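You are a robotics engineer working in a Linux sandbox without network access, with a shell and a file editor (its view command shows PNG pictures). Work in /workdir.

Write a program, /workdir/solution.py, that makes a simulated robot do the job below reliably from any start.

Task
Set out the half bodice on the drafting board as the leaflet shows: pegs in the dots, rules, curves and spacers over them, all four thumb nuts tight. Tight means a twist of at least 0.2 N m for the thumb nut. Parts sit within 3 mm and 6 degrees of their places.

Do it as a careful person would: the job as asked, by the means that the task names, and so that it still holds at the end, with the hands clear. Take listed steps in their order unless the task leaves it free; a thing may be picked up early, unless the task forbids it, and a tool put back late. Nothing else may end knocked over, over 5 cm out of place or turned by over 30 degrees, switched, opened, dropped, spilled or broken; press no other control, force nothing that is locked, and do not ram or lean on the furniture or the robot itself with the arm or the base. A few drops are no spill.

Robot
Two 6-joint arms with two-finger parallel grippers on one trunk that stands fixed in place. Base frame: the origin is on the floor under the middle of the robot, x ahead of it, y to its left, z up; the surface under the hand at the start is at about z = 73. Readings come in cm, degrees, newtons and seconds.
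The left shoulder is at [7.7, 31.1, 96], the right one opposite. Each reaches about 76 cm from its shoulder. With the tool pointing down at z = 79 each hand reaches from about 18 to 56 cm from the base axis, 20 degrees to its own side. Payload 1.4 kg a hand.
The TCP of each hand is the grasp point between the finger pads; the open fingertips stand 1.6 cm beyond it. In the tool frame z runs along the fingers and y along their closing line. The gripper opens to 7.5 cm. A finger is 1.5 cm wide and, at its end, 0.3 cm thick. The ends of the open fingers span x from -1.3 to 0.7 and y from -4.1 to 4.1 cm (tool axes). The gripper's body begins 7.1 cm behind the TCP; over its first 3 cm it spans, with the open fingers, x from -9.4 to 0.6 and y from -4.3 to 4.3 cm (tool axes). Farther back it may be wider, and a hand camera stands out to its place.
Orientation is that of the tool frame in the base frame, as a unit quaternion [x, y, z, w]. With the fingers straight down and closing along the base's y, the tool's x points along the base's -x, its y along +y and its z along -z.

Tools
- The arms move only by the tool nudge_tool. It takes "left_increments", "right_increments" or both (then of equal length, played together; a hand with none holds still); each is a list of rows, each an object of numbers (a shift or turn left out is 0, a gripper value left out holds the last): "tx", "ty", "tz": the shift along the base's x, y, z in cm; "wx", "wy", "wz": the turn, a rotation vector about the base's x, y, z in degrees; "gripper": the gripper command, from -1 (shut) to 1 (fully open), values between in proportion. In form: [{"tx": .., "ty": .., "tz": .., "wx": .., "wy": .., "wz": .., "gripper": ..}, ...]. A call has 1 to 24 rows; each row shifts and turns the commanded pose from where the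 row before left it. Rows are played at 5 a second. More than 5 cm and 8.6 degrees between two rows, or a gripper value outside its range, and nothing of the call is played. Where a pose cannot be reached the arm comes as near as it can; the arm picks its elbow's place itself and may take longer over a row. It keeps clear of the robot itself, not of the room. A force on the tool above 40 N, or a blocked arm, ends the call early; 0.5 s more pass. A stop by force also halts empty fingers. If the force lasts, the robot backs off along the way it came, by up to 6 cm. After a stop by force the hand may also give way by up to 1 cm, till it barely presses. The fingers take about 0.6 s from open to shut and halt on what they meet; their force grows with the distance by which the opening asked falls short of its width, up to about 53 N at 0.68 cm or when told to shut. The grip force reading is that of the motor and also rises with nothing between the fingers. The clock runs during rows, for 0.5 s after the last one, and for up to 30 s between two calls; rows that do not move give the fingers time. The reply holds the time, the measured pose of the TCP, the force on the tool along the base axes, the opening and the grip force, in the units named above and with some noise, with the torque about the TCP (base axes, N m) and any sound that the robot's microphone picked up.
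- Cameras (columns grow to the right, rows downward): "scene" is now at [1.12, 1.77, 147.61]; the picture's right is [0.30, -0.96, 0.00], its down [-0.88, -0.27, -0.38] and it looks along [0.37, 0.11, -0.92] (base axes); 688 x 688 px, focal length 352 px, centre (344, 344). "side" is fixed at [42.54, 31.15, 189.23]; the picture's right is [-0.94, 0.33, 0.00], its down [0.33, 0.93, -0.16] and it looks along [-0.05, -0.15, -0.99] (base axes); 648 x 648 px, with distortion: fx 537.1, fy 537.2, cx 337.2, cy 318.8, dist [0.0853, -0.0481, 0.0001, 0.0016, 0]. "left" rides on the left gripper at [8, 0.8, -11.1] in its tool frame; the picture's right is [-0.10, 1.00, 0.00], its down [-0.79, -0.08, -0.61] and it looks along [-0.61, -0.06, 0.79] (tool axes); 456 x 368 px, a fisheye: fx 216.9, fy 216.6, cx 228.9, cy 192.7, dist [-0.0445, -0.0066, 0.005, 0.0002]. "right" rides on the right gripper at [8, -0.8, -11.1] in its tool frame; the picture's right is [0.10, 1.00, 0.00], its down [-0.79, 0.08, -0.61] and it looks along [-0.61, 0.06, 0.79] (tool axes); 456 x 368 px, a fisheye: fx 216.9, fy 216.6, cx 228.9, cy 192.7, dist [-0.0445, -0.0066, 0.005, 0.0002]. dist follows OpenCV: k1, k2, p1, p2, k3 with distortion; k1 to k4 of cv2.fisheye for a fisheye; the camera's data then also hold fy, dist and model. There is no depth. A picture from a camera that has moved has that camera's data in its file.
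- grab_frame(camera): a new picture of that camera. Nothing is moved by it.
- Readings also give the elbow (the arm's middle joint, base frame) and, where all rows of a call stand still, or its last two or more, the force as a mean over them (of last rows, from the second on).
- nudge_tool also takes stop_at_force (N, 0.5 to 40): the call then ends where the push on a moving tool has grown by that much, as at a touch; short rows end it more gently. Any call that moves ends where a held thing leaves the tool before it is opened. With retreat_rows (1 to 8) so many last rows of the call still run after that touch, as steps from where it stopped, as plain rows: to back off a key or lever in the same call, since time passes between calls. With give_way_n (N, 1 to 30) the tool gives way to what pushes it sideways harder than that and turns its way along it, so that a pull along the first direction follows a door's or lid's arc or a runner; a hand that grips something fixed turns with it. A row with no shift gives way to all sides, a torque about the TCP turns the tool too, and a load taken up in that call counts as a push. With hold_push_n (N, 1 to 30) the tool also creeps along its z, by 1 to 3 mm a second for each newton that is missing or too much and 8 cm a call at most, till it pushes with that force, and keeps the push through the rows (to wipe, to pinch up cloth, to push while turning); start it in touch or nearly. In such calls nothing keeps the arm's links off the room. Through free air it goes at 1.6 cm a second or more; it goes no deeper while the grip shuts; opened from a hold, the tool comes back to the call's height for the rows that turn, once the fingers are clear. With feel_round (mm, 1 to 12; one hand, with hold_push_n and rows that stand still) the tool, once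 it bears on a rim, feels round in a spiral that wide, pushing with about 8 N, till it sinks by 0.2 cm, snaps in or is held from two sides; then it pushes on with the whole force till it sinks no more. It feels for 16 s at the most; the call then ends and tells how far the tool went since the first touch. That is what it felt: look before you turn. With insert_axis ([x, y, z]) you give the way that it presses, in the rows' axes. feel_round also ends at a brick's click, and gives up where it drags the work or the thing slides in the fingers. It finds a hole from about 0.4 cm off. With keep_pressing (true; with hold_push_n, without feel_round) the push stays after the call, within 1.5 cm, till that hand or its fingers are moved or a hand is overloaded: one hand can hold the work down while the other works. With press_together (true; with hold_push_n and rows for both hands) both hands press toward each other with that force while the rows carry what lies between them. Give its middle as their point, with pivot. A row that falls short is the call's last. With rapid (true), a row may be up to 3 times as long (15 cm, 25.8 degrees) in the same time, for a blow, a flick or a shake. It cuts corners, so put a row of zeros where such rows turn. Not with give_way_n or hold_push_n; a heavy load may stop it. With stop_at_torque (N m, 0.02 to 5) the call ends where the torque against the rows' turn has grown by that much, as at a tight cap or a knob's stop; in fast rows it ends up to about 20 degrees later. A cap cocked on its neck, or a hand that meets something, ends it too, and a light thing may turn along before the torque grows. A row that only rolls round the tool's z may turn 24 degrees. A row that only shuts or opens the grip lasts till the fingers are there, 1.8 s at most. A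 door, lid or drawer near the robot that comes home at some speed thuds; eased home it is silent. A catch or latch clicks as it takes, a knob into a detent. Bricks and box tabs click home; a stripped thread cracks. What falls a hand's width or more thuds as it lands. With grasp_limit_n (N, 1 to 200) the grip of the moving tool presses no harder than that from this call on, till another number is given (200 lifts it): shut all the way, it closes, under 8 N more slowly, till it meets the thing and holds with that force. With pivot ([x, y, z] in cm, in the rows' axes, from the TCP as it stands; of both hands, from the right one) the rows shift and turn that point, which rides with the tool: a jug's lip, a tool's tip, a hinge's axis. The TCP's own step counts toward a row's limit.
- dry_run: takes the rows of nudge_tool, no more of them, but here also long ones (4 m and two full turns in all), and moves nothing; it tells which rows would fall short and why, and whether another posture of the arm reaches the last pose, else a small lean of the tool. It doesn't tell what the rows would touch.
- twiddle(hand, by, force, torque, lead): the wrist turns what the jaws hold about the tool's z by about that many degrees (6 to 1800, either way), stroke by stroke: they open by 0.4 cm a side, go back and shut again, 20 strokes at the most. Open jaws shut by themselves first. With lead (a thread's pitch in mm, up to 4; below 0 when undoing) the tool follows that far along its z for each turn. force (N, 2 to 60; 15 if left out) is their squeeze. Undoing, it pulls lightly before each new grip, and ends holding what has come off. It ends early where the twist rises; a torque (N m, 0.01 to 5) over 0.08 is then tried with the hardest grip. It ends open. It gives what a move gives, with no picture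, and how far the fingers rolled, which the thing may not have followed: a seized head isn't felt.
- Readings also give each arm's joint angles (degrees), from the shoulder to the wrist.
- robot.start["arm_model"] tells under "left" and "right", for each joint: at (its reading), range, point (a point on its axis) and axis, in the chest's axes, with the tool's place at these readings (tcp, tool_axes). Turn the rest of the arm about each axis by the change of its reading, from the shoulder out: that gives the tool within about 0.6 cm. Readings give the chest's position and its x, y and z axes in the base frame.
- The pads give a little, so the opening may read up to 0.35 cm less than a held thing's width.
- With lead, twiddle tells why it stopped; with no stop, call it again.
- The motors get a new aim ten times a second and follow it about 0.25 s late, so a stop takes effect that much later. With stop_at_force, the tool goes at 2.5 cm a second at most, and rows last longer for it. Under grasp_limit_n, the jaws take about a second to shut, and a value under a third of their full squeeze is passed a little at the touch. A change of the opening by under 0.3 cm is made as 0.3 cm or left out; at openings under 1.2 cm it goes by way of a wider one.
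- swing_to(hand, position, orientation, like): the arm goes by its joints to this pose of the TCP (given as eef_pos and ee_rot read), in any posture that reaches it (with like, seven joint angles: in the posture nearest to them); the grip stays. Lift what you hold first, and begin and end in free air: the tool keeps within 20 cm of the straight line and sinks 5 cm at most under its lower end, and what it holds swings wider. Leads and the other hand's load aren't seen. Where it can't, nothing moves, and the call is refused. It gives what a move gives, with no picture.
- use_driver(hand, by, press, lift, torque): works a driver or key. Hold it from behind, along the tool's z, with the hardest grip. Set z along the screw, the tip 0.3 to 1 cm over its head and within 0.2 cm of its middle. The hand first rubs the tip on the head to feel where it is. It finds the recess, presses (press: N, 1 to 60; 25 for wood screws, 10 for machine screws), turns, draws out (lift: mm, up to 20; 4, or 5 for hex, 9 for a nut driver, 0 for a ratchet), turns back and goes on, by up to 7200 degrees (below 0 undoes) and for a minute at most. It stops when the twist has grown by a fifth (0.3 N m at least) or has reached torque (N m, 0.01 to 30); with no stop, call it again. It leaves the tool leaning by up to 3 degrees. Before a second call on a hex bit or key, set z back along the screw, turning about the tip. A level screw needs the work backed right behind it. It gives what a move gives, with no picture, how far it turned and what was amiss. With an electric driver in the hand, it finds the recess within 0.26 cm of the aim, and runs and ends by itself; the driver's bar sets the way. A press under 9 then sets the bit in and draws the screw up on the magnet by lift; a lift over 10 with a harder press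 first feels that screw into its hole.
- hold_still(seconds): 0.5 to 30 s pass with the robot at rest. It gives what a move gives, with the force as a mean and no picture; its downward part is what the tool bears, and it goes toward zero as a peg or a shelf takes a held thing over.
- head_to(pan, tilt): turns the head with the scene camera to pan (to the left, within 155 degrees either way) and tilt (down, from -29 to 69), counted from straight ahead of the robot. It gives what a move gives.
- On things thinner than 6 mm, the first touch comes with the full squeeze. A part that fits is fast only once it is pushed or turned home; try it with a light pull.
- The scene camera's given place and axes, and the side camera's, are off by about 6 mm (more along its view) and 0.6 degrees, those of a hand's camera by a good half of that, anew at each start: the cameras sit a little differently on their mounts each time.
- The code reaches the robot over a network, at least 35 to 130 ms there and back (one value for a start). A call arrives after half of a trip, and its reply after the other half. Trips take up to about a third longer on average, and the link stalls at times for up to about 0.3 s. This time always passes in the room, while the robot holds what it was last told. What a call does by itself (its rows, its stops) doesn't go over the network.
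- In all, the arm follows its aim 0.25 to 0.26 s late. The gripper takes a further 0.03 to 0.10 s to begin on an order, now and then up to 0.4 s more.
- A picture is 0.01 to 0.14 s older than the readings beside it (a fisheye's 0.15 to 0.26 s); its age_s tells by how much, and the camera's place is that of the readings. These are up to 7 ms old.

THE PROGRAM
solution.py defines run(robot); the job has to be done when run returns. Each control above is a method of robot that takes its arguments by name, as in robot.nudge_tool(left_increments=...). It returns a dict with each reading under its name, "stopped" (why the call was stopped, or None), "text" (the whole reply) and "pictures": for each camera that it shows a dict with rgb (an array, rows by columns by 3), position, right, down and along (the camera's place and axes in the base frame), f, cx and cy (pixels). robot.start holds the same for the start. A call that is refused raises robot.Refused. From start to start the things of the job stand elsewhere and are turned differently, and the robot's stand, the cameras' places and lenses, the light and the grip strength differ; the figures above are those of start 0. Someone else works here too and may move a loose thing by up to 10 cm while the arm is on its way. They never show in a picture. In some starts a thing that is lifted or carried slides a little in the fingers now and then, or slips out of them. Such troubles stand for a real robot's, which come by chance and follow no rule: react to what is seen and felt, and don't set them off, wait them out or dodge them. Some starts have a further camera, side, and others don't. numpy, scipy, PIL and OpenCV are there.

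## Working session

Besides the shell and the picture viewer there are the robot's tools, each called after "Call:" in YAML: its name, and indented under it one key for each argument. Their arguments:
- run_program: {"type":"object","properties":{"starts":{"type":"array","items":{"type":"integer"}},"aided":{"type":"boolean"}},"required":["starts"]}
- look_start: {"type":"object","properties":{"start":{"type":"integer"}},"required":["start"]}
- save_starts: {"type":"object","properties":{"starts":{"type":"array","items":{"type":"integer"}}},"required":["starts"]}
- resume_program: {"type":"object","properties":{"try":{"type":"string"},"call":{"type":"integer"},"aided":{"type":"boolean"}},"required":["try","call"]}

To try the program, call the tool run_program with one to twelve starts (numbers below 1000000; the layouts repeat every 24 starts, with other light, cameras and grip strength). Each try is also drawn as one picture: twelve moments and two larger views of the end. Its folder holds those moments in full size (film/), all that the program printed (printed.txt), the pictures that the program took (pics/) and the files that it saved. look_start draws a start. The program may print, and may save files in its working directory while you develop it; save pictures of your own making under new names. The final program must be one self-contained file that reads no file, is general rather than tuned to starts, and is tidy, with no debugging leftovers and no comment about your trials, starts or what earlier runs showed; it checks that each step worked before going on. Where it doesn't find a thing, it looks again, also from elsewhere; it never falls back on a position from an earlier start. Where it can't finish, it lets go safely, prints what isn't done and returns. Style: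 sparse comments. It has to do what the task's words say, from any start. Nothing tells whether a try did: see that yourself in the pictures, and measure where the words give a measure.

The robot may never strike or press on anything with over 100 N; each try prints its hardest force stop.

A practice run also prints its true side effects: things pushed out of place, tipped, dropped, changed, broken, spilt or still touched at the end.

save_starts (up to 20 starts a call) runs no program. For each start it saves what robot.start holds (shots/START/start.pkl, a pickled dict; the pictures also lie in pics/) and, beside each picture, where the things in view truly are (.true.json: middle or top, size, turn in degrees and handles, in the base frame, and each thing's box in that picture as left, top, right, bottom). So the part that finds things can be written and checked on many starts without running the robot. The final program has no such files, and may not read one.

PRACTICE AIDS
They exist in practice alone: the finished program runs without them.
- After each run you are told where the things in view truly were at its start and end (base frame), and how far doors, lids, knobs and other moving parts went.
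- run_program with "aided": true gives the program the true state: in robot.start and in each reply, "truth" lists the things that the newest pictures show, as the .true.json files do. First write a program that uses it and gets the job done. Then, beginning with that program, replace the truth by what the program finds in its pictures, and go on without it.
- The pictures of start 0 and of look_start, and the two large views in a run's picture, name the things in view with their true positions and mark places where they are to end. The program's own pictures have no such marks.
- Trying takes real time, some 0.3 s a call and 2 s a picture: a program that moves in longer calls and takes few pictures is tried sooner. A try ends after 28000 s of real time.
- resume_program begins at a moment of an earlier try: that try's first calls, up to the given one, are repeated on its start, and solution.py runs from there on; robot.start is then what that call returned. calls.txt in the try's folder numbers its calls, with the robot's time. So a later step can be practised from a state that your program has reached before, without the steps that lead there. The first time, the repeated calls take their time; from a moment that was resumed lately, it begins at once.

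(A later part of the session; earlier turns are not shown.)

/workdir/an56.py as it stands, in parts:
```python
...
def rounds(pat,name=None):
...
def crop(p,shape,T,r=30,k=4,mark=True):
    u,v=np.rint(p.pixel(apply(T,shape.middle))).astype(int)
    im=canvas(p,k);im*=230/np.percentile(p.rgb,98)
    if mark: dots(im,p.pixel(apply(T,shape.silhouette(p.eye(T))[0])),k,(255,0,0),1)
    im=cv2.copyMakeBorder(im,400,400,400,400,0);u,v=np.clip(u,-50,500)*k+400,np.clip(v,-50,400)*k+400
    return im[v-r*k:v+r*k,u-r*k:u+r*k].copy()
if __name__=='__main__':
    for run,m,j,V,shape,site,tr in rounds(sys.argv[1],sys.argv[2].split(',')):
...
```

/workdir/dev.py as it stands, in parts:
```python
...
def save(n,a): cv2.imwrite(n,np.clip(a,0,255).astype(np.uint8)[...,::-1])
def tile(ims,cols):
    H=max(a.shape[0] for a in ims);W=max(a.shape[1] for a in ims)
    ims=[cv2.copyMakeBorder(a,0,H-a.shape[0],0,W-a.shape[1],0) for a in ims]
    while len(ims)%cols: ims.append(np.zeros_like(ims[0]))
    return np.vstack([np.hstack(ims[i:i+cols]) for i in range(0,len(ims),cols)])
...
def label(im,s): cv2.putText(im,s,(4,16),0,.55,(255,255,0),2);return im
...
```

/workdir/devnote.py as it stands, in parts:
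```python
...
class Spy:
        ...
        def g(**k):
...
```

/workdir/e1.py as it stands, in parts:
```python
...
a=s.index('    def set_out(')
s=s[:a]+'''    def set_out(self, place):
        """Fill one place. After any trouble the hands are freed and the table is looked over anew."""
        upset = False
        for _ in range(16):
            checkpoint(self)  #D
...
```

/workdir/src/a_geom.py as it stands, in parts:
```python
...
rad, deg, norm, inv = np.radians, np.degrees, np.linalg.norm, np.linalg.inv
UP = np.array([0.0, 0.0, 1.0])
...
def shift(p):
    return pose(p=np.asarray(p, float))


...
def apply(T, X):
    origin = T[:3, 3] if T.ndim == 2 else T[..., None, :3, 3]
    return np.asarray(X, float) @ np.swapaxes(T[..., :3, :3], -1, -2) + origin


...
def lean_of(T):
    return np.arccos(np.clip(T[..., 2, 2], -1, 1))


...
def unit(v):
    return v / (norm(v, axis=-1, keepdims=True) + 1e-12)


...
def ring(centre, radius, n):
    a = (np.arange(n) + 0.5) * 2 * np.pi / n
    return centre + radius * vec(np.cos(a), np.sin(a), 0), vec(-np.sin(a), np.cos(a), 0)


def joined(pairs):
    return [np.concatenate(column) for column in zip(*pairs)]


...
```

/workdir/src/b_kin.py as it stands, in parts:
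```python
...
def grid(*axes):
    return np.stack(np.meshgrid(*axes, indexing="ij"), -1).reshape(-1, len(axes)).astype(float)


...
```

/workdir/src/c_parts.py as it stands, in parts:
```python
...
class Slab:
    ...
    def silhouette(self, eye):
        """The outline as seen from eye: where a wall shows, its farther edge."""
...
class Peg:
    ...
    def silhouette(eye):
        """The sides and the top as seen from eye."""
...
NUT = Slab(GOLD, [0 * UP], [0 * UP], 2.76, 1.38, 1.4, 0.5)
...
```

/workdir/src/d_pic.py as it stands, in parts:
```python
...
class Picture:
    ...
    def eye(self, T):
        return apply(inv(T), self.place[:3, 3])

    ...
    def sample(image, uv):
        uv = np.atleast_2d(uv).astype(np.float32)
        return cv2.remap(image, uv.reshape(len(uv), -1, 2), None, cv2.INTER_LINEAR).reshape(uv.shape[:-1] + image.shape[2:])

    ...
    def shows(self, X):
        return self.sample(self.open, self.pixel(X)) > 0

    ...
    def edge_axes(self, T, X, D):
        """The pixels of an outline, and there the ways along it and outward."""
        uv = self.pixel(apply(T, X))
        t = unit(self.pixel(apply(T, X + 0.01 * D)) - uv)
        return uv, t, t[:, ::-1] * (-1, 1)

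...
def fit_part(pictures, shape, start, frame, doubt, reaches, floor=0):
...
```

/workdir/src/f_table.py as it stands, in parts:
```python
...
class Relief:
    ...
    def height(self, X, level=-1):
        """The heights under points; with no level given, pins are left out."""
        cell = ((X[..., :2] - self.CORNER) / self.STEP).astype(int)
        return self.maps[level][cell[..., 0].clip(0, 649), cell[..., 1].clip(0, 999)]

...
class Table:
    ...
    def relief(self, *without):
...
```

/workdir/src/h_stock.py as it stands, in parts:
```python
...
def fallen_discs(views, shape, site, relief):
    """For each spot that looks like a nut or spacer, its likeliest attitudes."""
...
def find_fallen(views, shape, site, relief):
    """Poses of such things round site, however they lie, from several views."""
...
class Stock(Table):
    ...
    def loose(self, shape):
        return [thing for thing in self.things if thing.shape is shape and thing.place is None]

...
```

```bash
cd /workdir && python3 an56.py '041*' nut
```

```text
041_start0 450 [ 43.92 -13.32  80.61] []
    [55.42 -5.3  73.48] [(0.78, 135, 178), (0.69, 119, 6), (0.54, 97, 159), (0.42, 80, 22)]
    [ 43.96 -13.25  73.56] [(0.81, 133, 175), (0.69, 114, 5), (0.6, 99, 25), (0.59, 98, 26)]
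041_start0 507 [54.6  -5.76 79.89] []
    [54.4  -5.9  73.95] [(0.65, 107, 4), (0.45, 81, 160), (0.43, 78, 162), (0.41, 75, 24), (0.45, 75, 173)]
    [67.97 -7.16 73.96] [(0.71, 129, 1), (0.46, 83, 20), (0.4, 73, 173), (0.38, 69, 25), (0.36, 66, 160)]
    [ 43.58 -13.18  73.47] [(0.82, 59, 174), (0.53, 47, 151), (0.53, 47, 149), (0.65, 47, 7), (0.53, 46, 32), (0.54, 43, 155)]
041_start1 319 [ 46.75 -23.42  80.74] []
    [ 45.99 -25.98  73.87] [(0.72, 118, 2), (0.7, 116, 173), (0.52, 85, 145), (0.44, 73, 149)]
041_start1 370 [41.01 -9.16 80.33] []
    [ 44.47 -10.89  75.68] [(0.69, 120, 175), (0.68, 117, 3), (0.5, 86, 156), (0.46, 76, 144)]
041_start4 422 [51.21 -9.59 78.98] []
    [61.69 -9.11 73.88] [(0.57, 104, 4), (0.52, 94, 17), (0.48, 86, 174), (0.44, 79, 161), (0.33, 59, 15)]
    [ 51.84 -13.77  73.9 ] [(0.53, 88, 9), (0.45, 74, 155), (0.42, 72, 174), (0.43, 71, 146), (0.39, 64, 35), (0.36, 59, 40)]
041_start4 481 [48.79 -5.29 78.96] []
    [52.81 -5.69 76.12] [(0.54, 93, 5), (0.51, 93, 14), (0.43, 77, 177), (0.44, 76, 164), (0.41, 75, 163)]
    [ 52.04 -13.66  73.94] [(0.65, 112, 9), (0.53, 91, 19), (0.46, 84, 156), (0.46, 79, 23), (0.43, 74, 178)]
    [ 52.04 -13.67  73.95] [(0.63, 109, 9), (0.53, 92, 18), (0.46, 84, 156), (0.47, 81, 23), (0.43, 75, 176)]
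041_start5 475 [49.1   3.47 78.88] []
    [51.45  6.84 73.93] [(0.84, 139, 3), (0.71, 117, 146), (0.64, 106, 34), (0.64, 105, 172), (0.58, 100, 160)]
    [55.95 -6.49 73.91] [(0.81, 147, 3), (0.69, 125, 165), (0.65, 118, 167), (0.65, 117, 163), (0.6, 109, 177)]
041_start5 504 [51.51  6.93 80.6 ] []
    [50.85  2.82 73.92] [(0.48, 87, 14), (0.49, 85, 179), (0.46, 84, 156), (0.43, 78, 154)]
    [56.1  -6.14 73.99] [(0.5, 87, 2), (0.5, 79, 29), (0.45, 78, 24), (0.48, 75, 28), (0.38, 66, 37), (0.35, 60, 168)]
041_start5 535 [41.99  1.82 75.2 ] []
    [42.39  1.6  75.67] [(0.5, 82, 171), (0.38, 69, 150), (0.42, 69, 9), (0.38, 68, 152)]
    [42.38  1.6  75.67] [(0.49, 81, 171), (0.39, 70, 153), (0.41, 67, 9), (0.35, 64, 147)]
041_start5 612 [ 58.97 -15.39  78.78] []
    [ 62.5  -17.63  73.98] [(0.61, 100, 4), (0.5, 83, 12), (0.44, 73, 21), (0.44, 72, 153), (0.4, 66, 168)]
    [ 67.51 -14.92  73.97] [(0.67, 121, 2), (0.55, 95, 36), (0.51, 93, 32), (0.5, 90, 148), (0.41, 75, 174)]
041_start6 514 [ 55.5  -17.2   78.67] []
    [ 58.39 -20.21  73.93] [(0.55, 96, 7), (0.52, 95, 20), (0.48, 83, 172), (0.43, 78, 12), (0.45, 78, 24)]
    [62.41 -6.21 73.54] [(0.62, 113, 176), (0.55, 99, 4), (0.49, 89, 20), (0.46, 83, 19), (0.4, 70, 158)]
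    [ 68.1  -22.75  73.91] [(0.52, 86, 6), (0.44, 80, 59), (0.43, 78, 120), (0.41, 65, 178), (0.33, 53, 156)]
041_start6 568 [57.78 -3.75 79.  ] []
    [62.68 -6.38 73.98] [(0.77, 146, 0), (0.51, 97, 159), (0.55, 92, 163), (0.42, 80, 177), (0.4, 75, 20)]
    [57.17 -6.36 73.47] [(0.82, 149, 176), (0.39, 71, 8), (0.34, 65, 152), (0.33, 63, 153)]
    [ 69.35 -13.65  73.97] [(0.71, 134, 4), (0.51, 97, 161), (0.52, 94, 161), (0.49, 92, 177)]
041_start7 370 [ 35.17 -13.09  81.02] []
    [ 35.03 -13.2   73.96] [(0.82, 136, 3), (0.65, 112, 27), (0.66, 109, 17), (0.65, 108, 16), (0.49, 81, 178)]
    [33.83 -1.61 74.41] [(0.49, 78, 59), (0.46, 72, 121), (0.31, 46, 32), (0.26, 39, 148)]
    [32.71 -1.63 74.43] [(0.54, 79, 121), (0.51, 74, 58), (0.37, 48, 33), (0.32, 42, 147)]
    [ 24.01 -25.15  73.98] [(0.92, 108, 1), (0.69, 81, 11), (0.69, 81, 11), (0.61, 67, 30), (0.53, 62, 175)]
041_start7 387 [32.73 -0.82 74.92] []
    [ 34.97 -13.21  73.92] [(0.61, 106, 3), (0.54, 98, 20), (0.48, 86, 158), (0.48, 86, 152), (0.47, 82, 176)]
041_start7 488 [24.12  1.97 76.8 ] []
    [ 24.33 -10.92  73.86] [(0.52, 85, 7), (0.52, 81, 155), (0.47, 77, 168), (0.45, 71, 24), (0.45, 69, 152), (0.38, 60, 152)]
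```

```bash
cd /workdir && cat > an57.py <<'EOF'
from an56 import *
L={('041_start0',450):[(55.3,-5.4,73),(43.96,-13.25,73)],('041_start1',319):[(46,-26,73)],('041_start1',370):[(44.4,-10.9,75.2)],('041_start5',504):[(50.85,2.82,73),(56.1,-6.14,73)],('041_start5',535):[(42.39,1.6,75.2)],
('041_start6',514):[(62.4,-6.2,73),(58.4,-20.2,73)],('041_start6',568):[(57.17,-6.36,73)],('041_start7',370):[(33,-1.6,73.5)],('041_start7',488):[(24.33,-10.9,73)]}
ims=[]
for run,m,j,V,shape,site,tr in rounds('041*',['nut']):
    for p in L.get((run,m),[]):
        ims+=[label(crop(v,shape,shift(p),22,5,False),f'{run[-1]} {m} {p[0]}') for v in V]
save('v/a.png',tile(ims,6))
EOF
python3 an57.py
```

```text
(no output)
```

View /workdir/v/a.png

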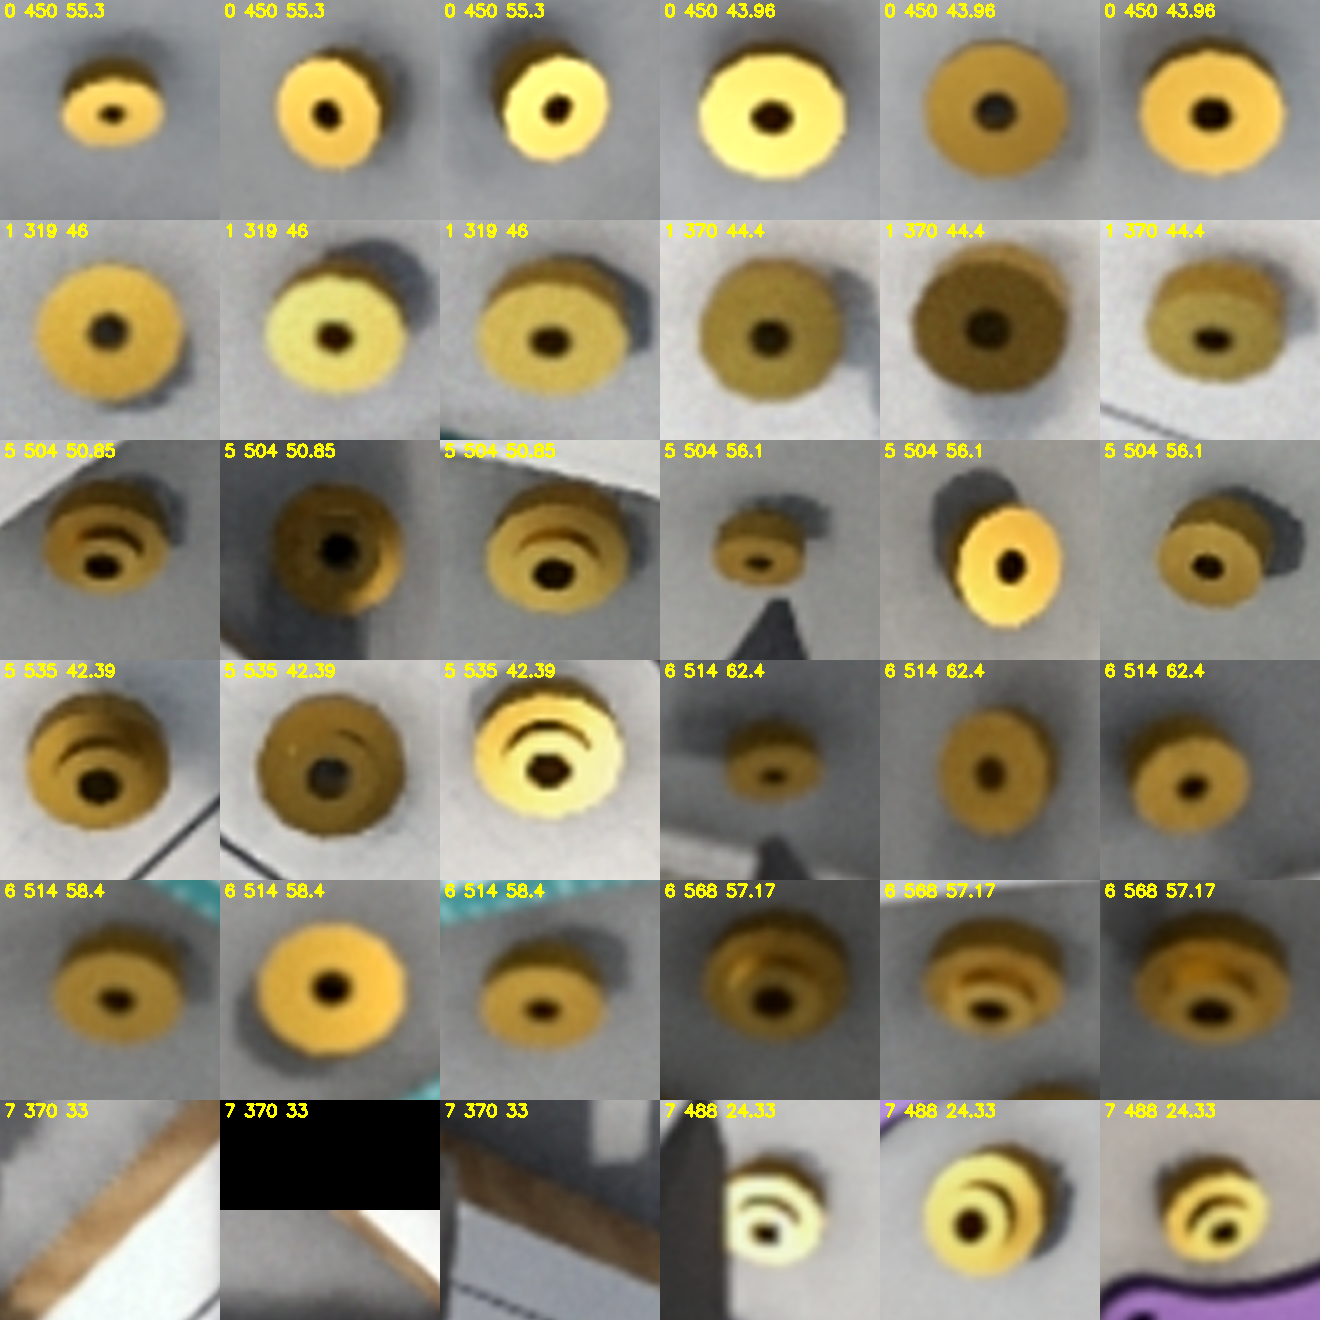

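```bash
cd /workdir && cat > an57.py <<'EOF'
from an56 import *
L={('041_start0',372):[(51.95,18.23,73),(53.39,21.13,73.7),(44.38,29.56,75.9)],('041_start4',336):[(55.03,23.91,73.5),(46.1,27.58,75.2)],('041_start5',382):[(49.7,18.4,73)],('041_start5',399):[(49.7,18.4,73)],
('041_start6',414):[(49.62,38.77,73.5),(55.32,27.2,73.7)],('041_start7',306):[(53.59,12.02,73),(51.63,17.55,73.6),(53.97,8.15,73.7)]}
ims=[]
for run,m,j,V,shape,site,tr in rounds('041*',['spacer']):
    for p in L.get((run,m),[]):
        ims+=[label(crop(v,shape,shift(p),22,5,False),f'{run[-1]} {m} {p[0]}') for v in V]
save('v/a.png',tile(ims,6))
EOF
python3 an57.py
```

```text
(no output)
```

View /workdir/v/a.png

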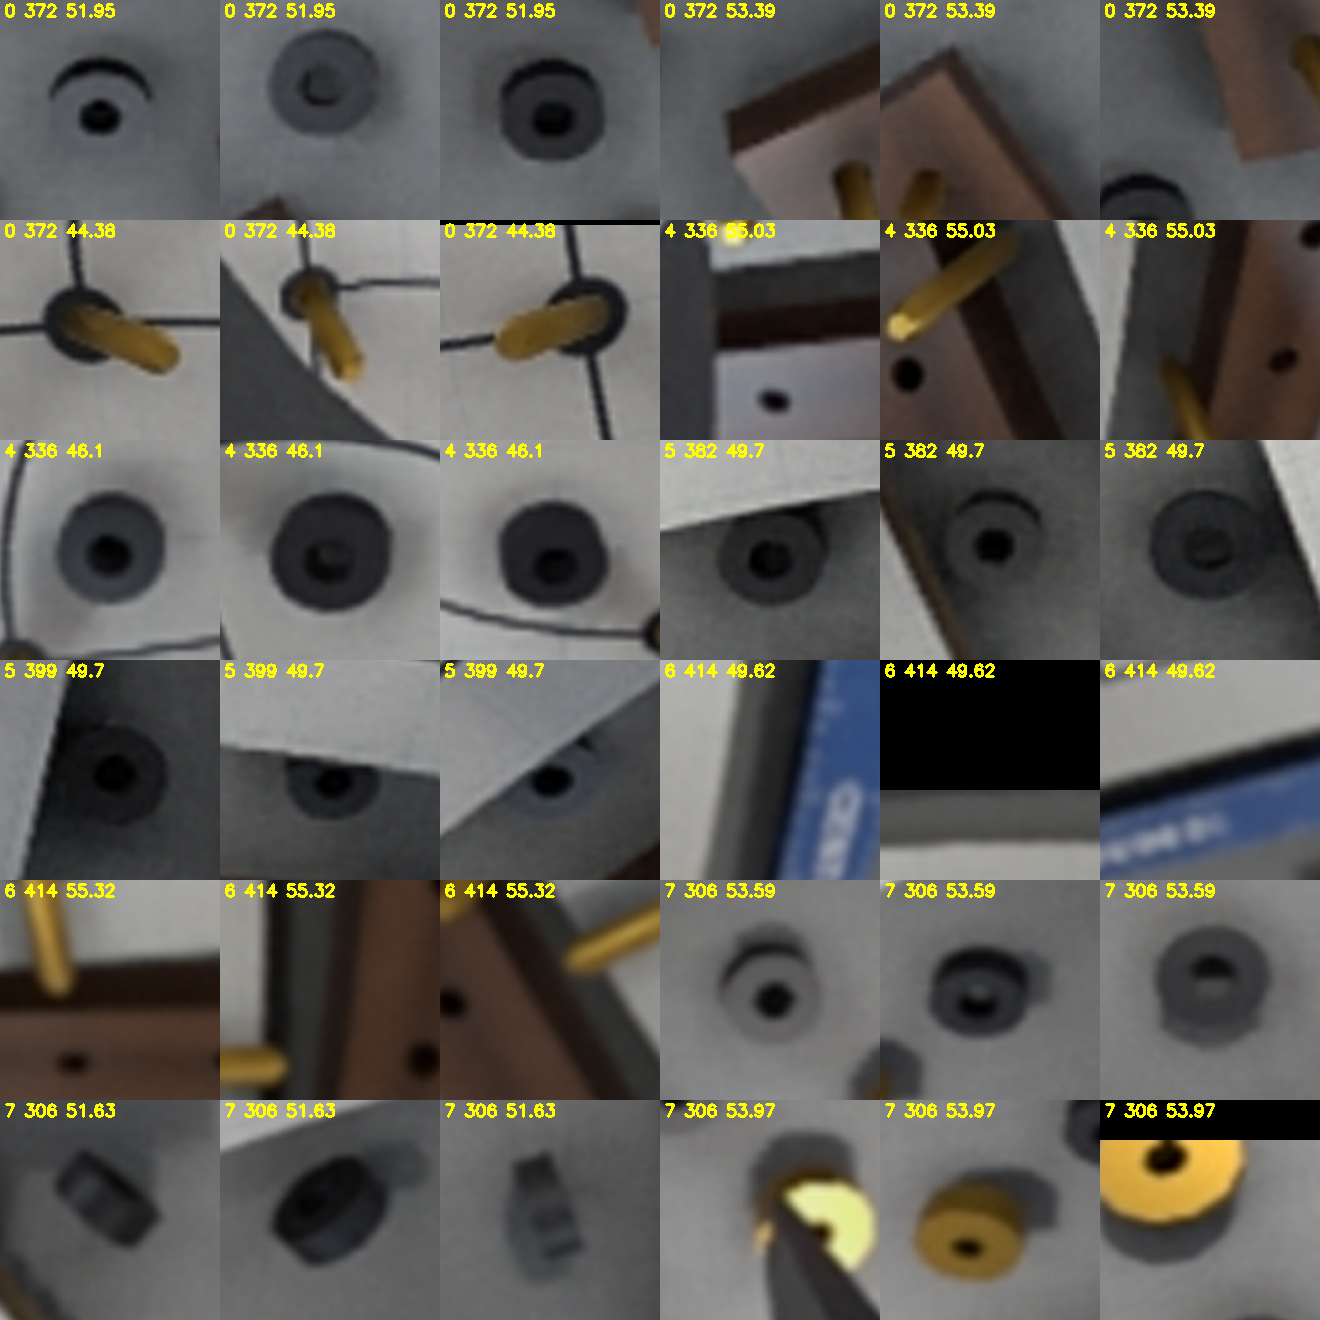

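```bash
cd /workdir && cat > an58.py <<'EOF'
from an56 import *
def tensor(p):
    L=np.log(p.rgb+20);gx,gy=cv2.Scharr(L,-1,1,0)/32,cv2.Scharr(L,-1,0,1)/32
    a,b=(gx*gx-gy*gy).sum(2),(2*gx*gy).sum(2);m=np.sqrt(np.hypot(a,b))
    w=m/(m+0.03)*(m/(cv2.dilate(m,np.ones((3,3)))+1e-4))**2/(m*m+1e-8)
    return np.dstack([a*w,b*w])*(p.open[...,None]>0)
def edges(s,eye):
    near=np.sum(unit((eye-s.outline)*(1,1,0))*np.cross(s.ways,UP),1)*np.hypot(*unit(eye)[:2])>0.2
    face=s.height if eye[2]>0 else s.collar
    E=[s.silhouette(eye),(s.outline[near]+face*UP,s.ways[near])]
    if abs(unit(eye)[2])>0.3:
        X,D=ring(UP*s.height*(eye[2]>0),0.38 if s is NUT else 0.46,20);E.append((X,D))
        if eye[2]<0 and s.collar: E+=[((0.55*s.outline[near]+z*UP)[::2],s.ways[near][::2]) for z in (0,s.collar)]
    return joined(E)
def seen(rel,p,X):
    line=X[...,None,:]+unit(p.place[:3,3]-X)[...,None,:]*np.arange(0.6,3.1,0.8)[:,None]
    return p.shows(X)&(rel.height(line)<line[...,2]).all(-1)
st=np.arange(-5,5.1,0.5);SH2=grid(st,st)
def likeness(p,shape,T,rel):
    X,D=edges(shape,p.eye(T));k=seen(rel,p,apply(T,X))
    if k.sum()<5: return 0,0
    uv,t,n=p.edge_axes(T,X[k],D[k]);g=p.sample(p.ten,uv+SH2[:,None])
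    sc=(g[...,0]*(n[:,0]**2-n[:,1]**2)+g[...,1]*2*n[:,0]*n[:,1]).sum(1)*(1-0.003*(SH2**2).sum(1))
    return sc.max(),k.sum()
if __name__=='__main__':
  for run,m,j,V,shape,site,tr in rounds(sys.argv[1],sys.argv[2].split(',')):
    print(run,m)
    rel=j.relief(*j.loose(shape))
    for v in V: v.ten=tensor(v)
    for guesses in fallen_discs(V,shape,site,rel):
        out=[]
        for T in guesses:
            if np.sin(lean_of(T))>0.1: T=fit_part(V,shape,T,shift(apply(T,shape.middle)),(0.15,0.15,0.15,0.3,0.3,0.05),(4,2.5,1.5))[0]
            s,n=np.sum([likeness(v,shape,T,rel) for v in V],0)
            out.append((round(float(s/(n+20)),2),int(deg(lean_of(T))),T))
        out.sort(key=lambda o:-o[0])
        if out[0][0]>0.2: print('   ',apply(out[0][2],shape.middle),[o[:2] for o in out])
EOF
python3 an58.py '041*' nut; python3 an58.py '041*' spacer
```

```text
041_start0 450
    [55.04 -5.44 73.95] [(0.57, 0), (0.36, 180), (0.31, 22), (0.25, 159)]
    [ 43.83 -13.23  73.95] [(0.61, 0), (0.43, 180), (0.41, 25), (0.4, 26)]
041_start0 507
    [54.46 -5.72 73.95] [(0.63, 0), (0.43, 180), (0.36, 24), (0.29, 162), (0.29, 160)]
    [67.89 -7.03 73.95] [(0.56, 0), (0.37, 180), (0.28, 20), (0.27, 25), (0.25, 160)]
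    [ 43.79 -13.22  73.95] [(0.56, 0), (0.42, 180), (0.34, 32), (0.29, 155), (0.29, 149), (0.28, 151)]
041_start1 319
    [ 45.94 -26.07  73.95] [(0.56, 0), (0.42, 180), (0.32, 149), (0.29, 145)]
041_start1 370
    [ 44.35 -10.98  76.15] [(0.56, 0), (0.4, 180), (0.29, 144), (0.29, 156)]
041_start4 422
    [61.68 -9.24 73.95] [(0.53, 0), (0.4, 15), (0.34, 180), (0.29, 17), (0.28, 161)]
    [ 51.76 -13.78  73.95] [(0.56, 0), (0.34, 180), (0.32, 35), (0.32, 155), (0.29, 40), (0.28, 146)]
041_start4 481
    [52.78 -5.77 76.15] [(0.53, 0), (0.4, 180), (0.39, 14), (0.31, 164), (0.28, 163)]
    [ 52.06 -13.76  73.95] [(0.55, 0), (0.37, 19), (0.36, 180), (0.31, 23), (0.25, 156)]
    [ 52.06 -13.76  73.95] [(0.55, 0), (0.37, 18), (0.34, 180), (0.31, 23), (0.25, 156)]
041_start5 475
    [51.43  6.86 73.95] [(0.56, 0), (0.36, 180), (0.34, 34), (0.34, 160), (0.29, 146)]
    [55.89 -6.63 73.95] [(0.53, 0), (0.37, 180), (0.33, 165), (0.29, 167), (0.28, 163)]
041_start5 504
    [50.89  2.8  73.45] [(0.56, 180), (0.43, 0), (0.28, 156), (0.27, 154)]
    [56.04 -6.09 73.95] [(0.52, 0), (0.34, 24), (0.34, 28), (0.34, 29), (0.33, 180), (0.23, 37)]
041_start5 535
    [42.34  1.51 75.65] [(0.51, 180), (0.34, 0), (0.25, 152), (0.24, 150)]
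    [42.31  1.5  75.65] [(0.5, 180), (0.34, 0), (0.25, 153), (0.23, 147)]
041_start5 612
    [ 62.41 -17.44  73.95] [(0.53, 0), (0.44, 12), (0.38, 21), (0.37, 180), (0.33, 153)]
    [ 67.52 -14.72  73.95] [(0.5, 0), (0.34, 180), (0.29, 32), (0.29, 36), (0.22, 148)]
041_start6 514
    [ 58.3  -20.3   73.95] [(0.57, 0), (0.49, 12), (0.4, 180), (0.38, 20), (0.37, 24)]
    [62.23 -6.55 73.95] [(0.56, 0), (0.4, 180), (0.34, 19), (0.33, 20), (0.27, 158)]
    [ 68.04 -22.73  73.95] [(0.48, 0), (0.35, 180), (0.26, 120), (0.26, 156), (0.22, 59)]
041_start6 568
    [62.81 -6.32 73.95] [(0.54, 0), (0.39, 180), (0.34, 163), (0.27, 159), (0.24, 20)]
    [57.18 -6.34 73.45] [(0.5, 180), (0.37, 0), (0.23, 153), (0.23, 152)]
    [ 69.43 -13.68  73.95] [(0.47, 0), (0.35, 180), (0.29, 161), (0.26, 161)]
041_start7 370
    [ 35.02 -13.28  73.95] [(0.54, 0), (0.46, 16), (0.45, 17), (0.41, 180), (0.37, 27)]
    [33.83 -1.61 74.41] [(0.29, 59), (0.27, 121), (0.18, 32), (0.18, 148)]
    [32.78 -1.64 74.44] [(0.27, 58), (0.27, 121), (0.16, 147), (0.16, 33)]
    [ 23.73 -25.32  73.95] [(0.53, 0), (0.46, 11), (0.45, 11), (0.34, 180), (0.3, 30)]
041_start7 387
    [ 34.98 -13.48  73.95] [(0.48, 0), (0.34, 20), (0.32, 180), (0.25, 158), (0.25, 152)]
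041_start7 488
    [ 24.5  -10.73  73.45] [(0.48, 180), (0.39, 0), (0.29, 24), (0.29, 155), (0.28, 152), (0.27, 152)]
041_start0 372
    [51.91 18.1  73.4 ] [(0.49, 0), (0.28, 17), (0.22, 38), (0.12, 93)]
    [51.85 18.11 73.4 ] [(0.49, 0), (0.28, 27), (0.26, 31), (0.13, 93)]
    [53.26 21.25 74.17] [(0.27, 62), (0.22, 55), (0.17, 84), (0.16, 95)]
041_start0 390
    [51.87 18.09 73.4 ] [(0.45, 0), (0.24, 92), (0.22, 92), (0.17, 89)]
    [44.5  29.61 76.29] [(0.22, 88), (0.16, 91), (0.16, 65), (0.13, 91), (0.08, 0)]
    [50.44 36.31 74.14] [(0.37, 63), (0.29, 64), (0.15, 85), (0.14, 88)]
    [51.35 31.36 74.14] [(0.33, 57), (0.29, 57), (0.22, 82), (0.22, 97)]
    [53.5  21.18 74.14] [(0.3, 61), (0.19, 82), (0.17, 83), (0.16, 101)]
    [50.56 30.8  75.93] [(0.38, 60), (0.22, 82), (0.18, 59), (0.17, 44)]
041_start4 336
    [46.12 27.63 75.6 ] [(0.52, 0), (0.33, 32), (0.31, 31), (0.18, 61)]
    [54.85 23.87 74.11] [(0.41, 62), (0.41, 52), (0.33, 58), (0.18, 58), (0.09, 0)]
    [54.94 20.72 74.15] [(0.31, 61), (0.21, 88), (0.16, 97), (0.12, 60)]
041_start4 354
    [46.12 27.47 75.6 ] [(0.55, 0), (0.29, 39), (0.16, 58), (0.13, 90)]
    [53.99 19.72 75.94] [(0.22, 62), (0.14, 88), (0.13, 32), (0.13, 35)]
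    [54.76 23.86 74.12] [(0.28, 63), (0.19, 82), (0.11, 89), (0.11, 100)]
    [54.64 23.85 74.15] [(0.26, 59), (0.2, 80), (0.18, 60), (0.11, 89)]
    [54.95 19.4  74.12] [(0.3, 63), (0.27, 61), (0.17, 92), (0.17, 88), (0.09, 0)]
041_start5 363
    [49.66 18.39 73.4 ] [(0.48, 0), (0.23, 52), (0.21, 37), (0.12, 92)]
    [53.15 22.62 74.14] [(0.24, 62), (0.18, 59), (0.17, 79), (0.12, 84), (0.09, 0)]
    [52.92 26.48 74.15] [(0.21, 62), (0.19, 42), (0.11, 89), (0.11, 55)]
041_start5 382
    [49.84 18.49 73.4 ] [(0.47, 0), (0.21, 38), (0.18, 88), (0.11, 88), (0.1, 88)]
    [52.31 22.31 75.92] [(0.26, 60), (0.09, 84), (0.09, 92), (0.09, 84)]
    [48.62 31.33 74.09] [(0.26, 89), (0.21, 90), (0.13, 86), (0.12, 80)]
    [53.31 22.93 74.15] [(0.23, 58), (0.18, 88), (0.18, 91), (0.08, 89)]
041_start5 399
    [49.68 18.45 73.4 ] [(0.4, 0), (0.2, 53), (0.16, 93), (0.13, 57)]
    [53.11 22.86 74.13] [(0.23, 58), (0.17, 58), (0.16, 83), (0.14, 90)]
    [47.72 18.41 76.36] [(0.22, 56), (0.2, 81), (0.2, 97), (0.09, 87)]
    [53.14  1.66 73.4 ] [(0.45, 0), (0.31, 91), (0.3, 89), (0.23, 67), (0.18, 89)]
041_start6 414
    [49.74 22.3  75.6 ] [(0.46, 0), (0.34, 30), (0.21, 90), (0.17, 92)]
    [53.79 24.83 76.36] [(0.28, 59), (0.18, 87), (0.13, 84), (0.13, 91)]
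    [53.21 27.47 76.34] [(0.32, 62), (0.17, 80), (0.11, 26), (0.06, 87)]
    [49.68 38.77 73.89] [(0.36, 43), (0.35, 44), (0.34, 61), (0.32, 43)]
    [55.05 24.39 74.14] [(0.26, 61), (0.17, 53), (0.16, 95), (0.15, 0), (0.13, 86)]
    [55.32 27.2  74.13] [(0.35, 60), (0.3, 60), (0.15, 89), (0.12, 55), (0.11, 0)]
    [54.73 20.75 74.16] [(0.3, 59), (0.2, 52), (0.16, 90), (0.15, 91), (0.08, 0)]
    [55.19 25.75 74.14] [(0.26, 60), (0.18, 87), (0.17, 53), (0.14, 87), (0.06, 0)]
    [55.41 28.28 74.14] [(0.37, 60), (0.33, 60), (0.1, 94), (0.09, 91)]
041_start6 435
    [49.7  22.22 75.6 ] [(0.49, 0), (0.2, 62), (0.19, 57), (0.17, 54)]
    [53.78 20.53 74.09] [(0.28, 88), (0.27, 80), (0.17, 95), (0.12, 54), (0.08, 0)]
    [54.08 25.42 74.1 ] [(0.34, 98), (0.27, 88), (0.13, 85), (0.13, 0), (0.09, 96)]
    [54.24 27.3  74.08] [(0.31, 89), (0.26, 88), (0.24, 61), (0.01, 88)]
    [54.19 25.41 74.08] [(0.27, 88), (0.21, 90), (0.12, 0), (0.11, 93), (0.1, 85)]
    [53.94 18.72 74.11] [(0.34, 98), (0.28, 87), (0.23, 56), (0.17, 62), (0.06, 0)]
    [54.85 24.51 74.09] [(0.25, 88), (0.2, 93), (0.15, 0), (0.12, 57), (0.11, 95)]
    [53.98 19.2  74.12] [(0.35, 95), (0.23, 55), (0.21, 95), (0.18, 62), (0.06, 0)]
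    [54.07 27.39 74.1 ] [(0.43, 97), (0.42, 83), (0.16, 96), (-0.01, 86)]
041_start7 306
    [53.61 11.93 73.4 ] [(0.49, 0), (0.26, 31), (0.19, 60), (0.16, 92)]
    [49.86 29.94 74.1 ] [(0.22, 96), (0.17, 93), (0.15, 55), (0.09, 57)]
    [51.63 17.59 74.  ] [(0.39, 90), (0.39, 92), (0.37, 87), (0.37, 87), (0.2, 0)]
    [53.56 11.9  73.4 ] [(0.49, 0), (0.26, 31), (0.18, 91), (0.18, 89)]
    [53.97  8.15 74.1 ] [(0.22, 81), (0.17, 86), (0.17, 79), (0.13, 84)]
    [49.   23.17 74.15] [(0.22, 71), (0.2, 92), (0.2, 87), (0.16, 90)]
```

```bash
cd /workdir && cat > an57.py <<'EOF'
from an56 import *
ims=[]
for run,m,j,V,shape,site,tr in rounds('041*',['peg']):
    if (run[-1],m) in (('5',140),('4',151),('7',141),('0',203)):
        T=find_fallen(V,shape,site,j.relief(*j.loose(shape)))[0]
        ims+=[label(crop(v,shape,T,40,3),f'{run[-1]} {m}') for v in V]
save('v/a.png',tile(ims,6))
EOF
python3 an57.py; grep -A1 hull runs/041*/notes.txt | grep fits
```

```text
runs/041_start0/notes.txt-c153 t352 w173 fits [(0.82, 81, 0)]
runs/041_start0/notes.txt-c203 t441 w218 fits [(0.4, 40, 61)]
runs/041_start1/notes.txt-c145 t327 w158 fits [(0.81, 76, 1)]
runs/041_start4/notes.txt-c151 t334 w165 fits [(0.45, 45, 59)]
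runs/041_start4/notes.txt-c205 t432 w217 fits [(0.88, 87, 1)]
runs/041_start5/notes.txt-c140 t309 w153 fits [(0.69, 44, 70)]
runs/041_start5/notes.txt-c221 t442 w226 fits [(0.75, 74, 1)]
runs/041_start6/notes.txt-c168 t372 w182 fits [(0.72, 71, 1)]
runs/041_start6/notes.txt-c268 t523 w276 fits [(0.69, 68, 3)]
runs/041_start7/notes.txt-c141 t308 w156 fits [(0.49, 49, 87)]
```

View /workdir/v/a.png

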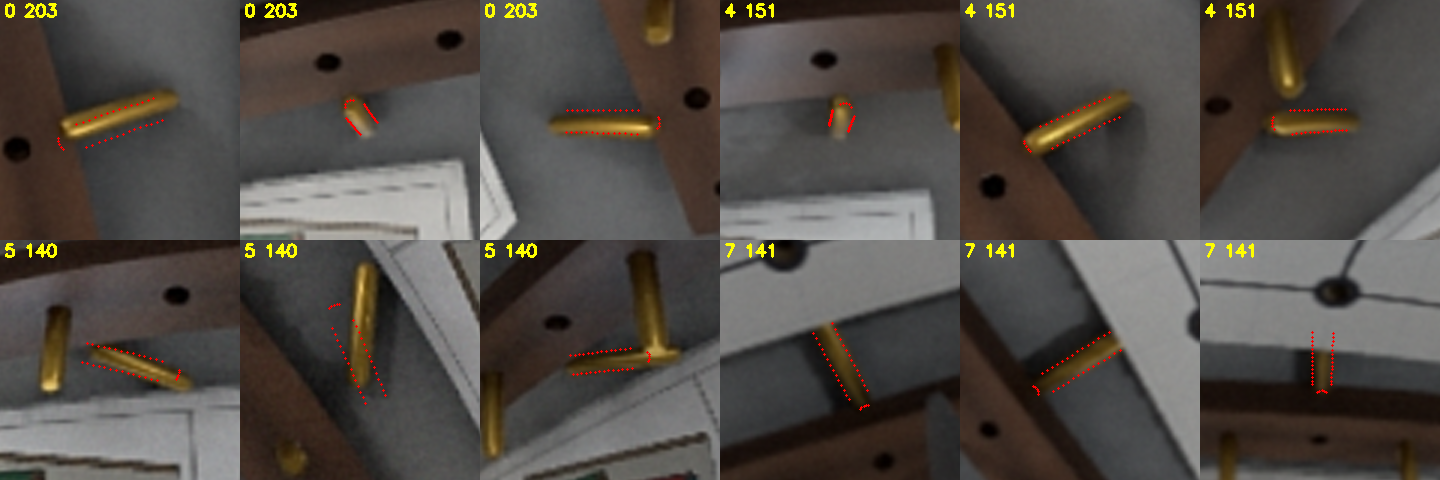

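```bash
cd /workdir && grep SHORT runs/041_start7/notes.txt | tail -1 | cut -c1-700; grep -h "meet the robot" runs/0[34]*/notes.txt | cut -c1-60,200-330 | head -20; sed -n '/^c426/,/^c445/p' runs/041_start7/notes.txt | cut -c1-200 | head -20; sed -n 436,443p runs/041_start7/calls.txt | cut -c1-300
```

```text
c440 t885 w461 SHORT 0 40 ["right hand out of reach, approached as far as the arm can: row 17 (row 17: the arm would meet the robot's body; short by 0.0 cm and 7.0 degrees)", "right joints allow a turn about the tool's z of: [100.0, 0.0]"] [ 17. -12. 146.  45. -14. -90.]
c378 t696 w777 SHORT 0 25 ["left hand out of reach, approachbout the tool's z of: [0.0, -150.0]"] [-60.  28. 121.  28.   6.  26.]
c379 t697 w778 SHORT 0 25 ["left hand out of reach, approachbout the tool's z of: [0.0, -150.0]"] [-60.  28. 121.  28.   6.  26.]
c380 t698 w780 SHORT 0 4 ["left hand out of reach, approacheout the tool's z of: [0.0, -150.0]"] [-60.  28. 121.  27.   6.  26.]
c459 t750 w941 SHORT 0 24 ["right hand out of reach, approacrn about the tool's z of: [150.0, 0.0]"] [ 67.  45.  90.  42.  -2. -27.]
c460 t751 w944 SHORT 0 25 ["right hand out of reach, approac about the tool's z of: [90.0, 0.0]"] [ 67.  45.  90.  42.  -2. -26.]
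c464 t757 w955 SHORT 0 3 ["right hand out of reach, approachabout the tool's z of: [0.0, 0.0]"] [ 66.  43.  89.  58.  -3. -23.]
c382 t634 w753 SHORT 0 25 ["left hand out of reach, approachbout the tool's z of: [10.0, -140.0]"] [-62.  37. 106.  38.   9.  18.]
c383 t635 w754 SHORT 0 26 ["left hand out of reach, approachbout the tool's z of: [10.0, -140.0]"] [-62.  37. 106.  38.  10.  18.]
c387 t640 w760 SHORT 0 2 ["left hand out of reach, approacheout the tool's z of: [10.0, -140.0]"] [-62.  31. 104.  46.  12.  17.]
c843 t1388 w2024 SHORT 0 25 ["left hand out of reach, approa about the tool's z of: [0.0, -190.0]"] [-45.  13. 140.  26.   2.  53.]
c403 t705 w801 SHORT 0 25 ["left hand out of reach, approachbout the tool's z of: [0.0, -140.0]"] [-68.  51.  79.  48.   8.  18.]
c404 t706 w803 SHORT 0 24 ["left hand out of reach, approachbout the tool's z of: [0.0, -140.0]"] [-68.  51.  79.  48.   8.  18.]
c407 t709 w811 SHORT 0 6 ["left hand out of reach, approacheout the tool's z of: [0.0, -140.0]"] [-68.  46.  75.  57.   9.  16.]
c566 t937 w1175 SHORT 0 24 ["left hand out of reach, approacabout the tool's z of: [130.0, -120.0]"] [ -6.  12. 151. -14.  -3.  -1.]
c567 t938 w1179 SHORT 0 4 ["left hand out of reach, approachbout the tool's z of: [130.0, -120.0]"] [ -6.  13. 151. -15.  -3.  -1.]
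c323 t563 w646 SHORT 0 25 ["left hand out of reach, approachbout the tool's z of: [0.0, -140.0]"] [-63.  36. 108.  36.   4.  19.]
c327 t568 w655 SHORT 0 2 ["left hand out of reach, approacheout the tool's z of: [0.0, -150.0]"] [-63.  30. 106.  49.   7.  22.]
c291 t508 w583 SHORT 0 25 ["left hand out of reach, approachbout the tool's z of: [10.0, -150.0]"] [-58.  24. 121.  28.  11.  25.]
c292 t509 w585 SHORT 0 26 ["left hand out of reach, approachbout the tool's z of: [10.0, -150.0]"] [-58.  25. 121.  27.  11.  25.]
c641 t1073 w1485 SHORT 0 24 ["left hand out of reach, approa about the tool's z of: [170.0, -70.0]"] [-44.  23. 127.   7. -21. -44.]
c426 t851 w445 STOP stopped in row 6 (right hand): the held thing left the tool; the commanded pose is now the measured one
c426 t851 w445 SHORT 0 8 ["right joints allow a turn about the tool's z of: [180.0, -60.0]", 'stopped in row 6 (right hand): the held thing left the tool; the commanded pose is now the measured one'] 
c426 t851 w445 TROUBLE the nut slipped out of the fingers
c426 t851 w445 CHECKPOINT
c432 t863 w450 follow [(np.float64(0.9707446808510638), 365)] [np.float64(0.009526760454859355)]
c432 t863 w453 stock [('red', array([40.55, 62.29, 73.  ])), ('blue', array([50.58, 49.72, 73.  ])), ('orange', array([43.23, 72.06, 73.  ])), ('yellow', array([35.09, 55.72, 73.  ])), ('purple', arra
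c440 t885 w461 SHORT 0 40 ["right hand out of reach, approached as far as the arm can: row 17 (row 17: the arm would meet the robot's body; short by 0.0 cm and 7.0 degrees)", "right joints allow a tur
c440 t885 w461 TROUBLE the right arm was stopped on its way: None
c440 t885 w461 CHECKPOINT
c445 t896 w465 follow [(np.float64(0.9655172413793104), 364)] [np.float64(0.003520827019155764)]
436 875.6 s grab_frame
437 880.6 s nudge_tool
438 881.6 s nudge_tool
439 881.6 s grab_frame
440 885.6 s nudge_tool
441 886.4 s swing_to
442 887.8 s nudge_tool
443 893.1 s nudge_tool
```

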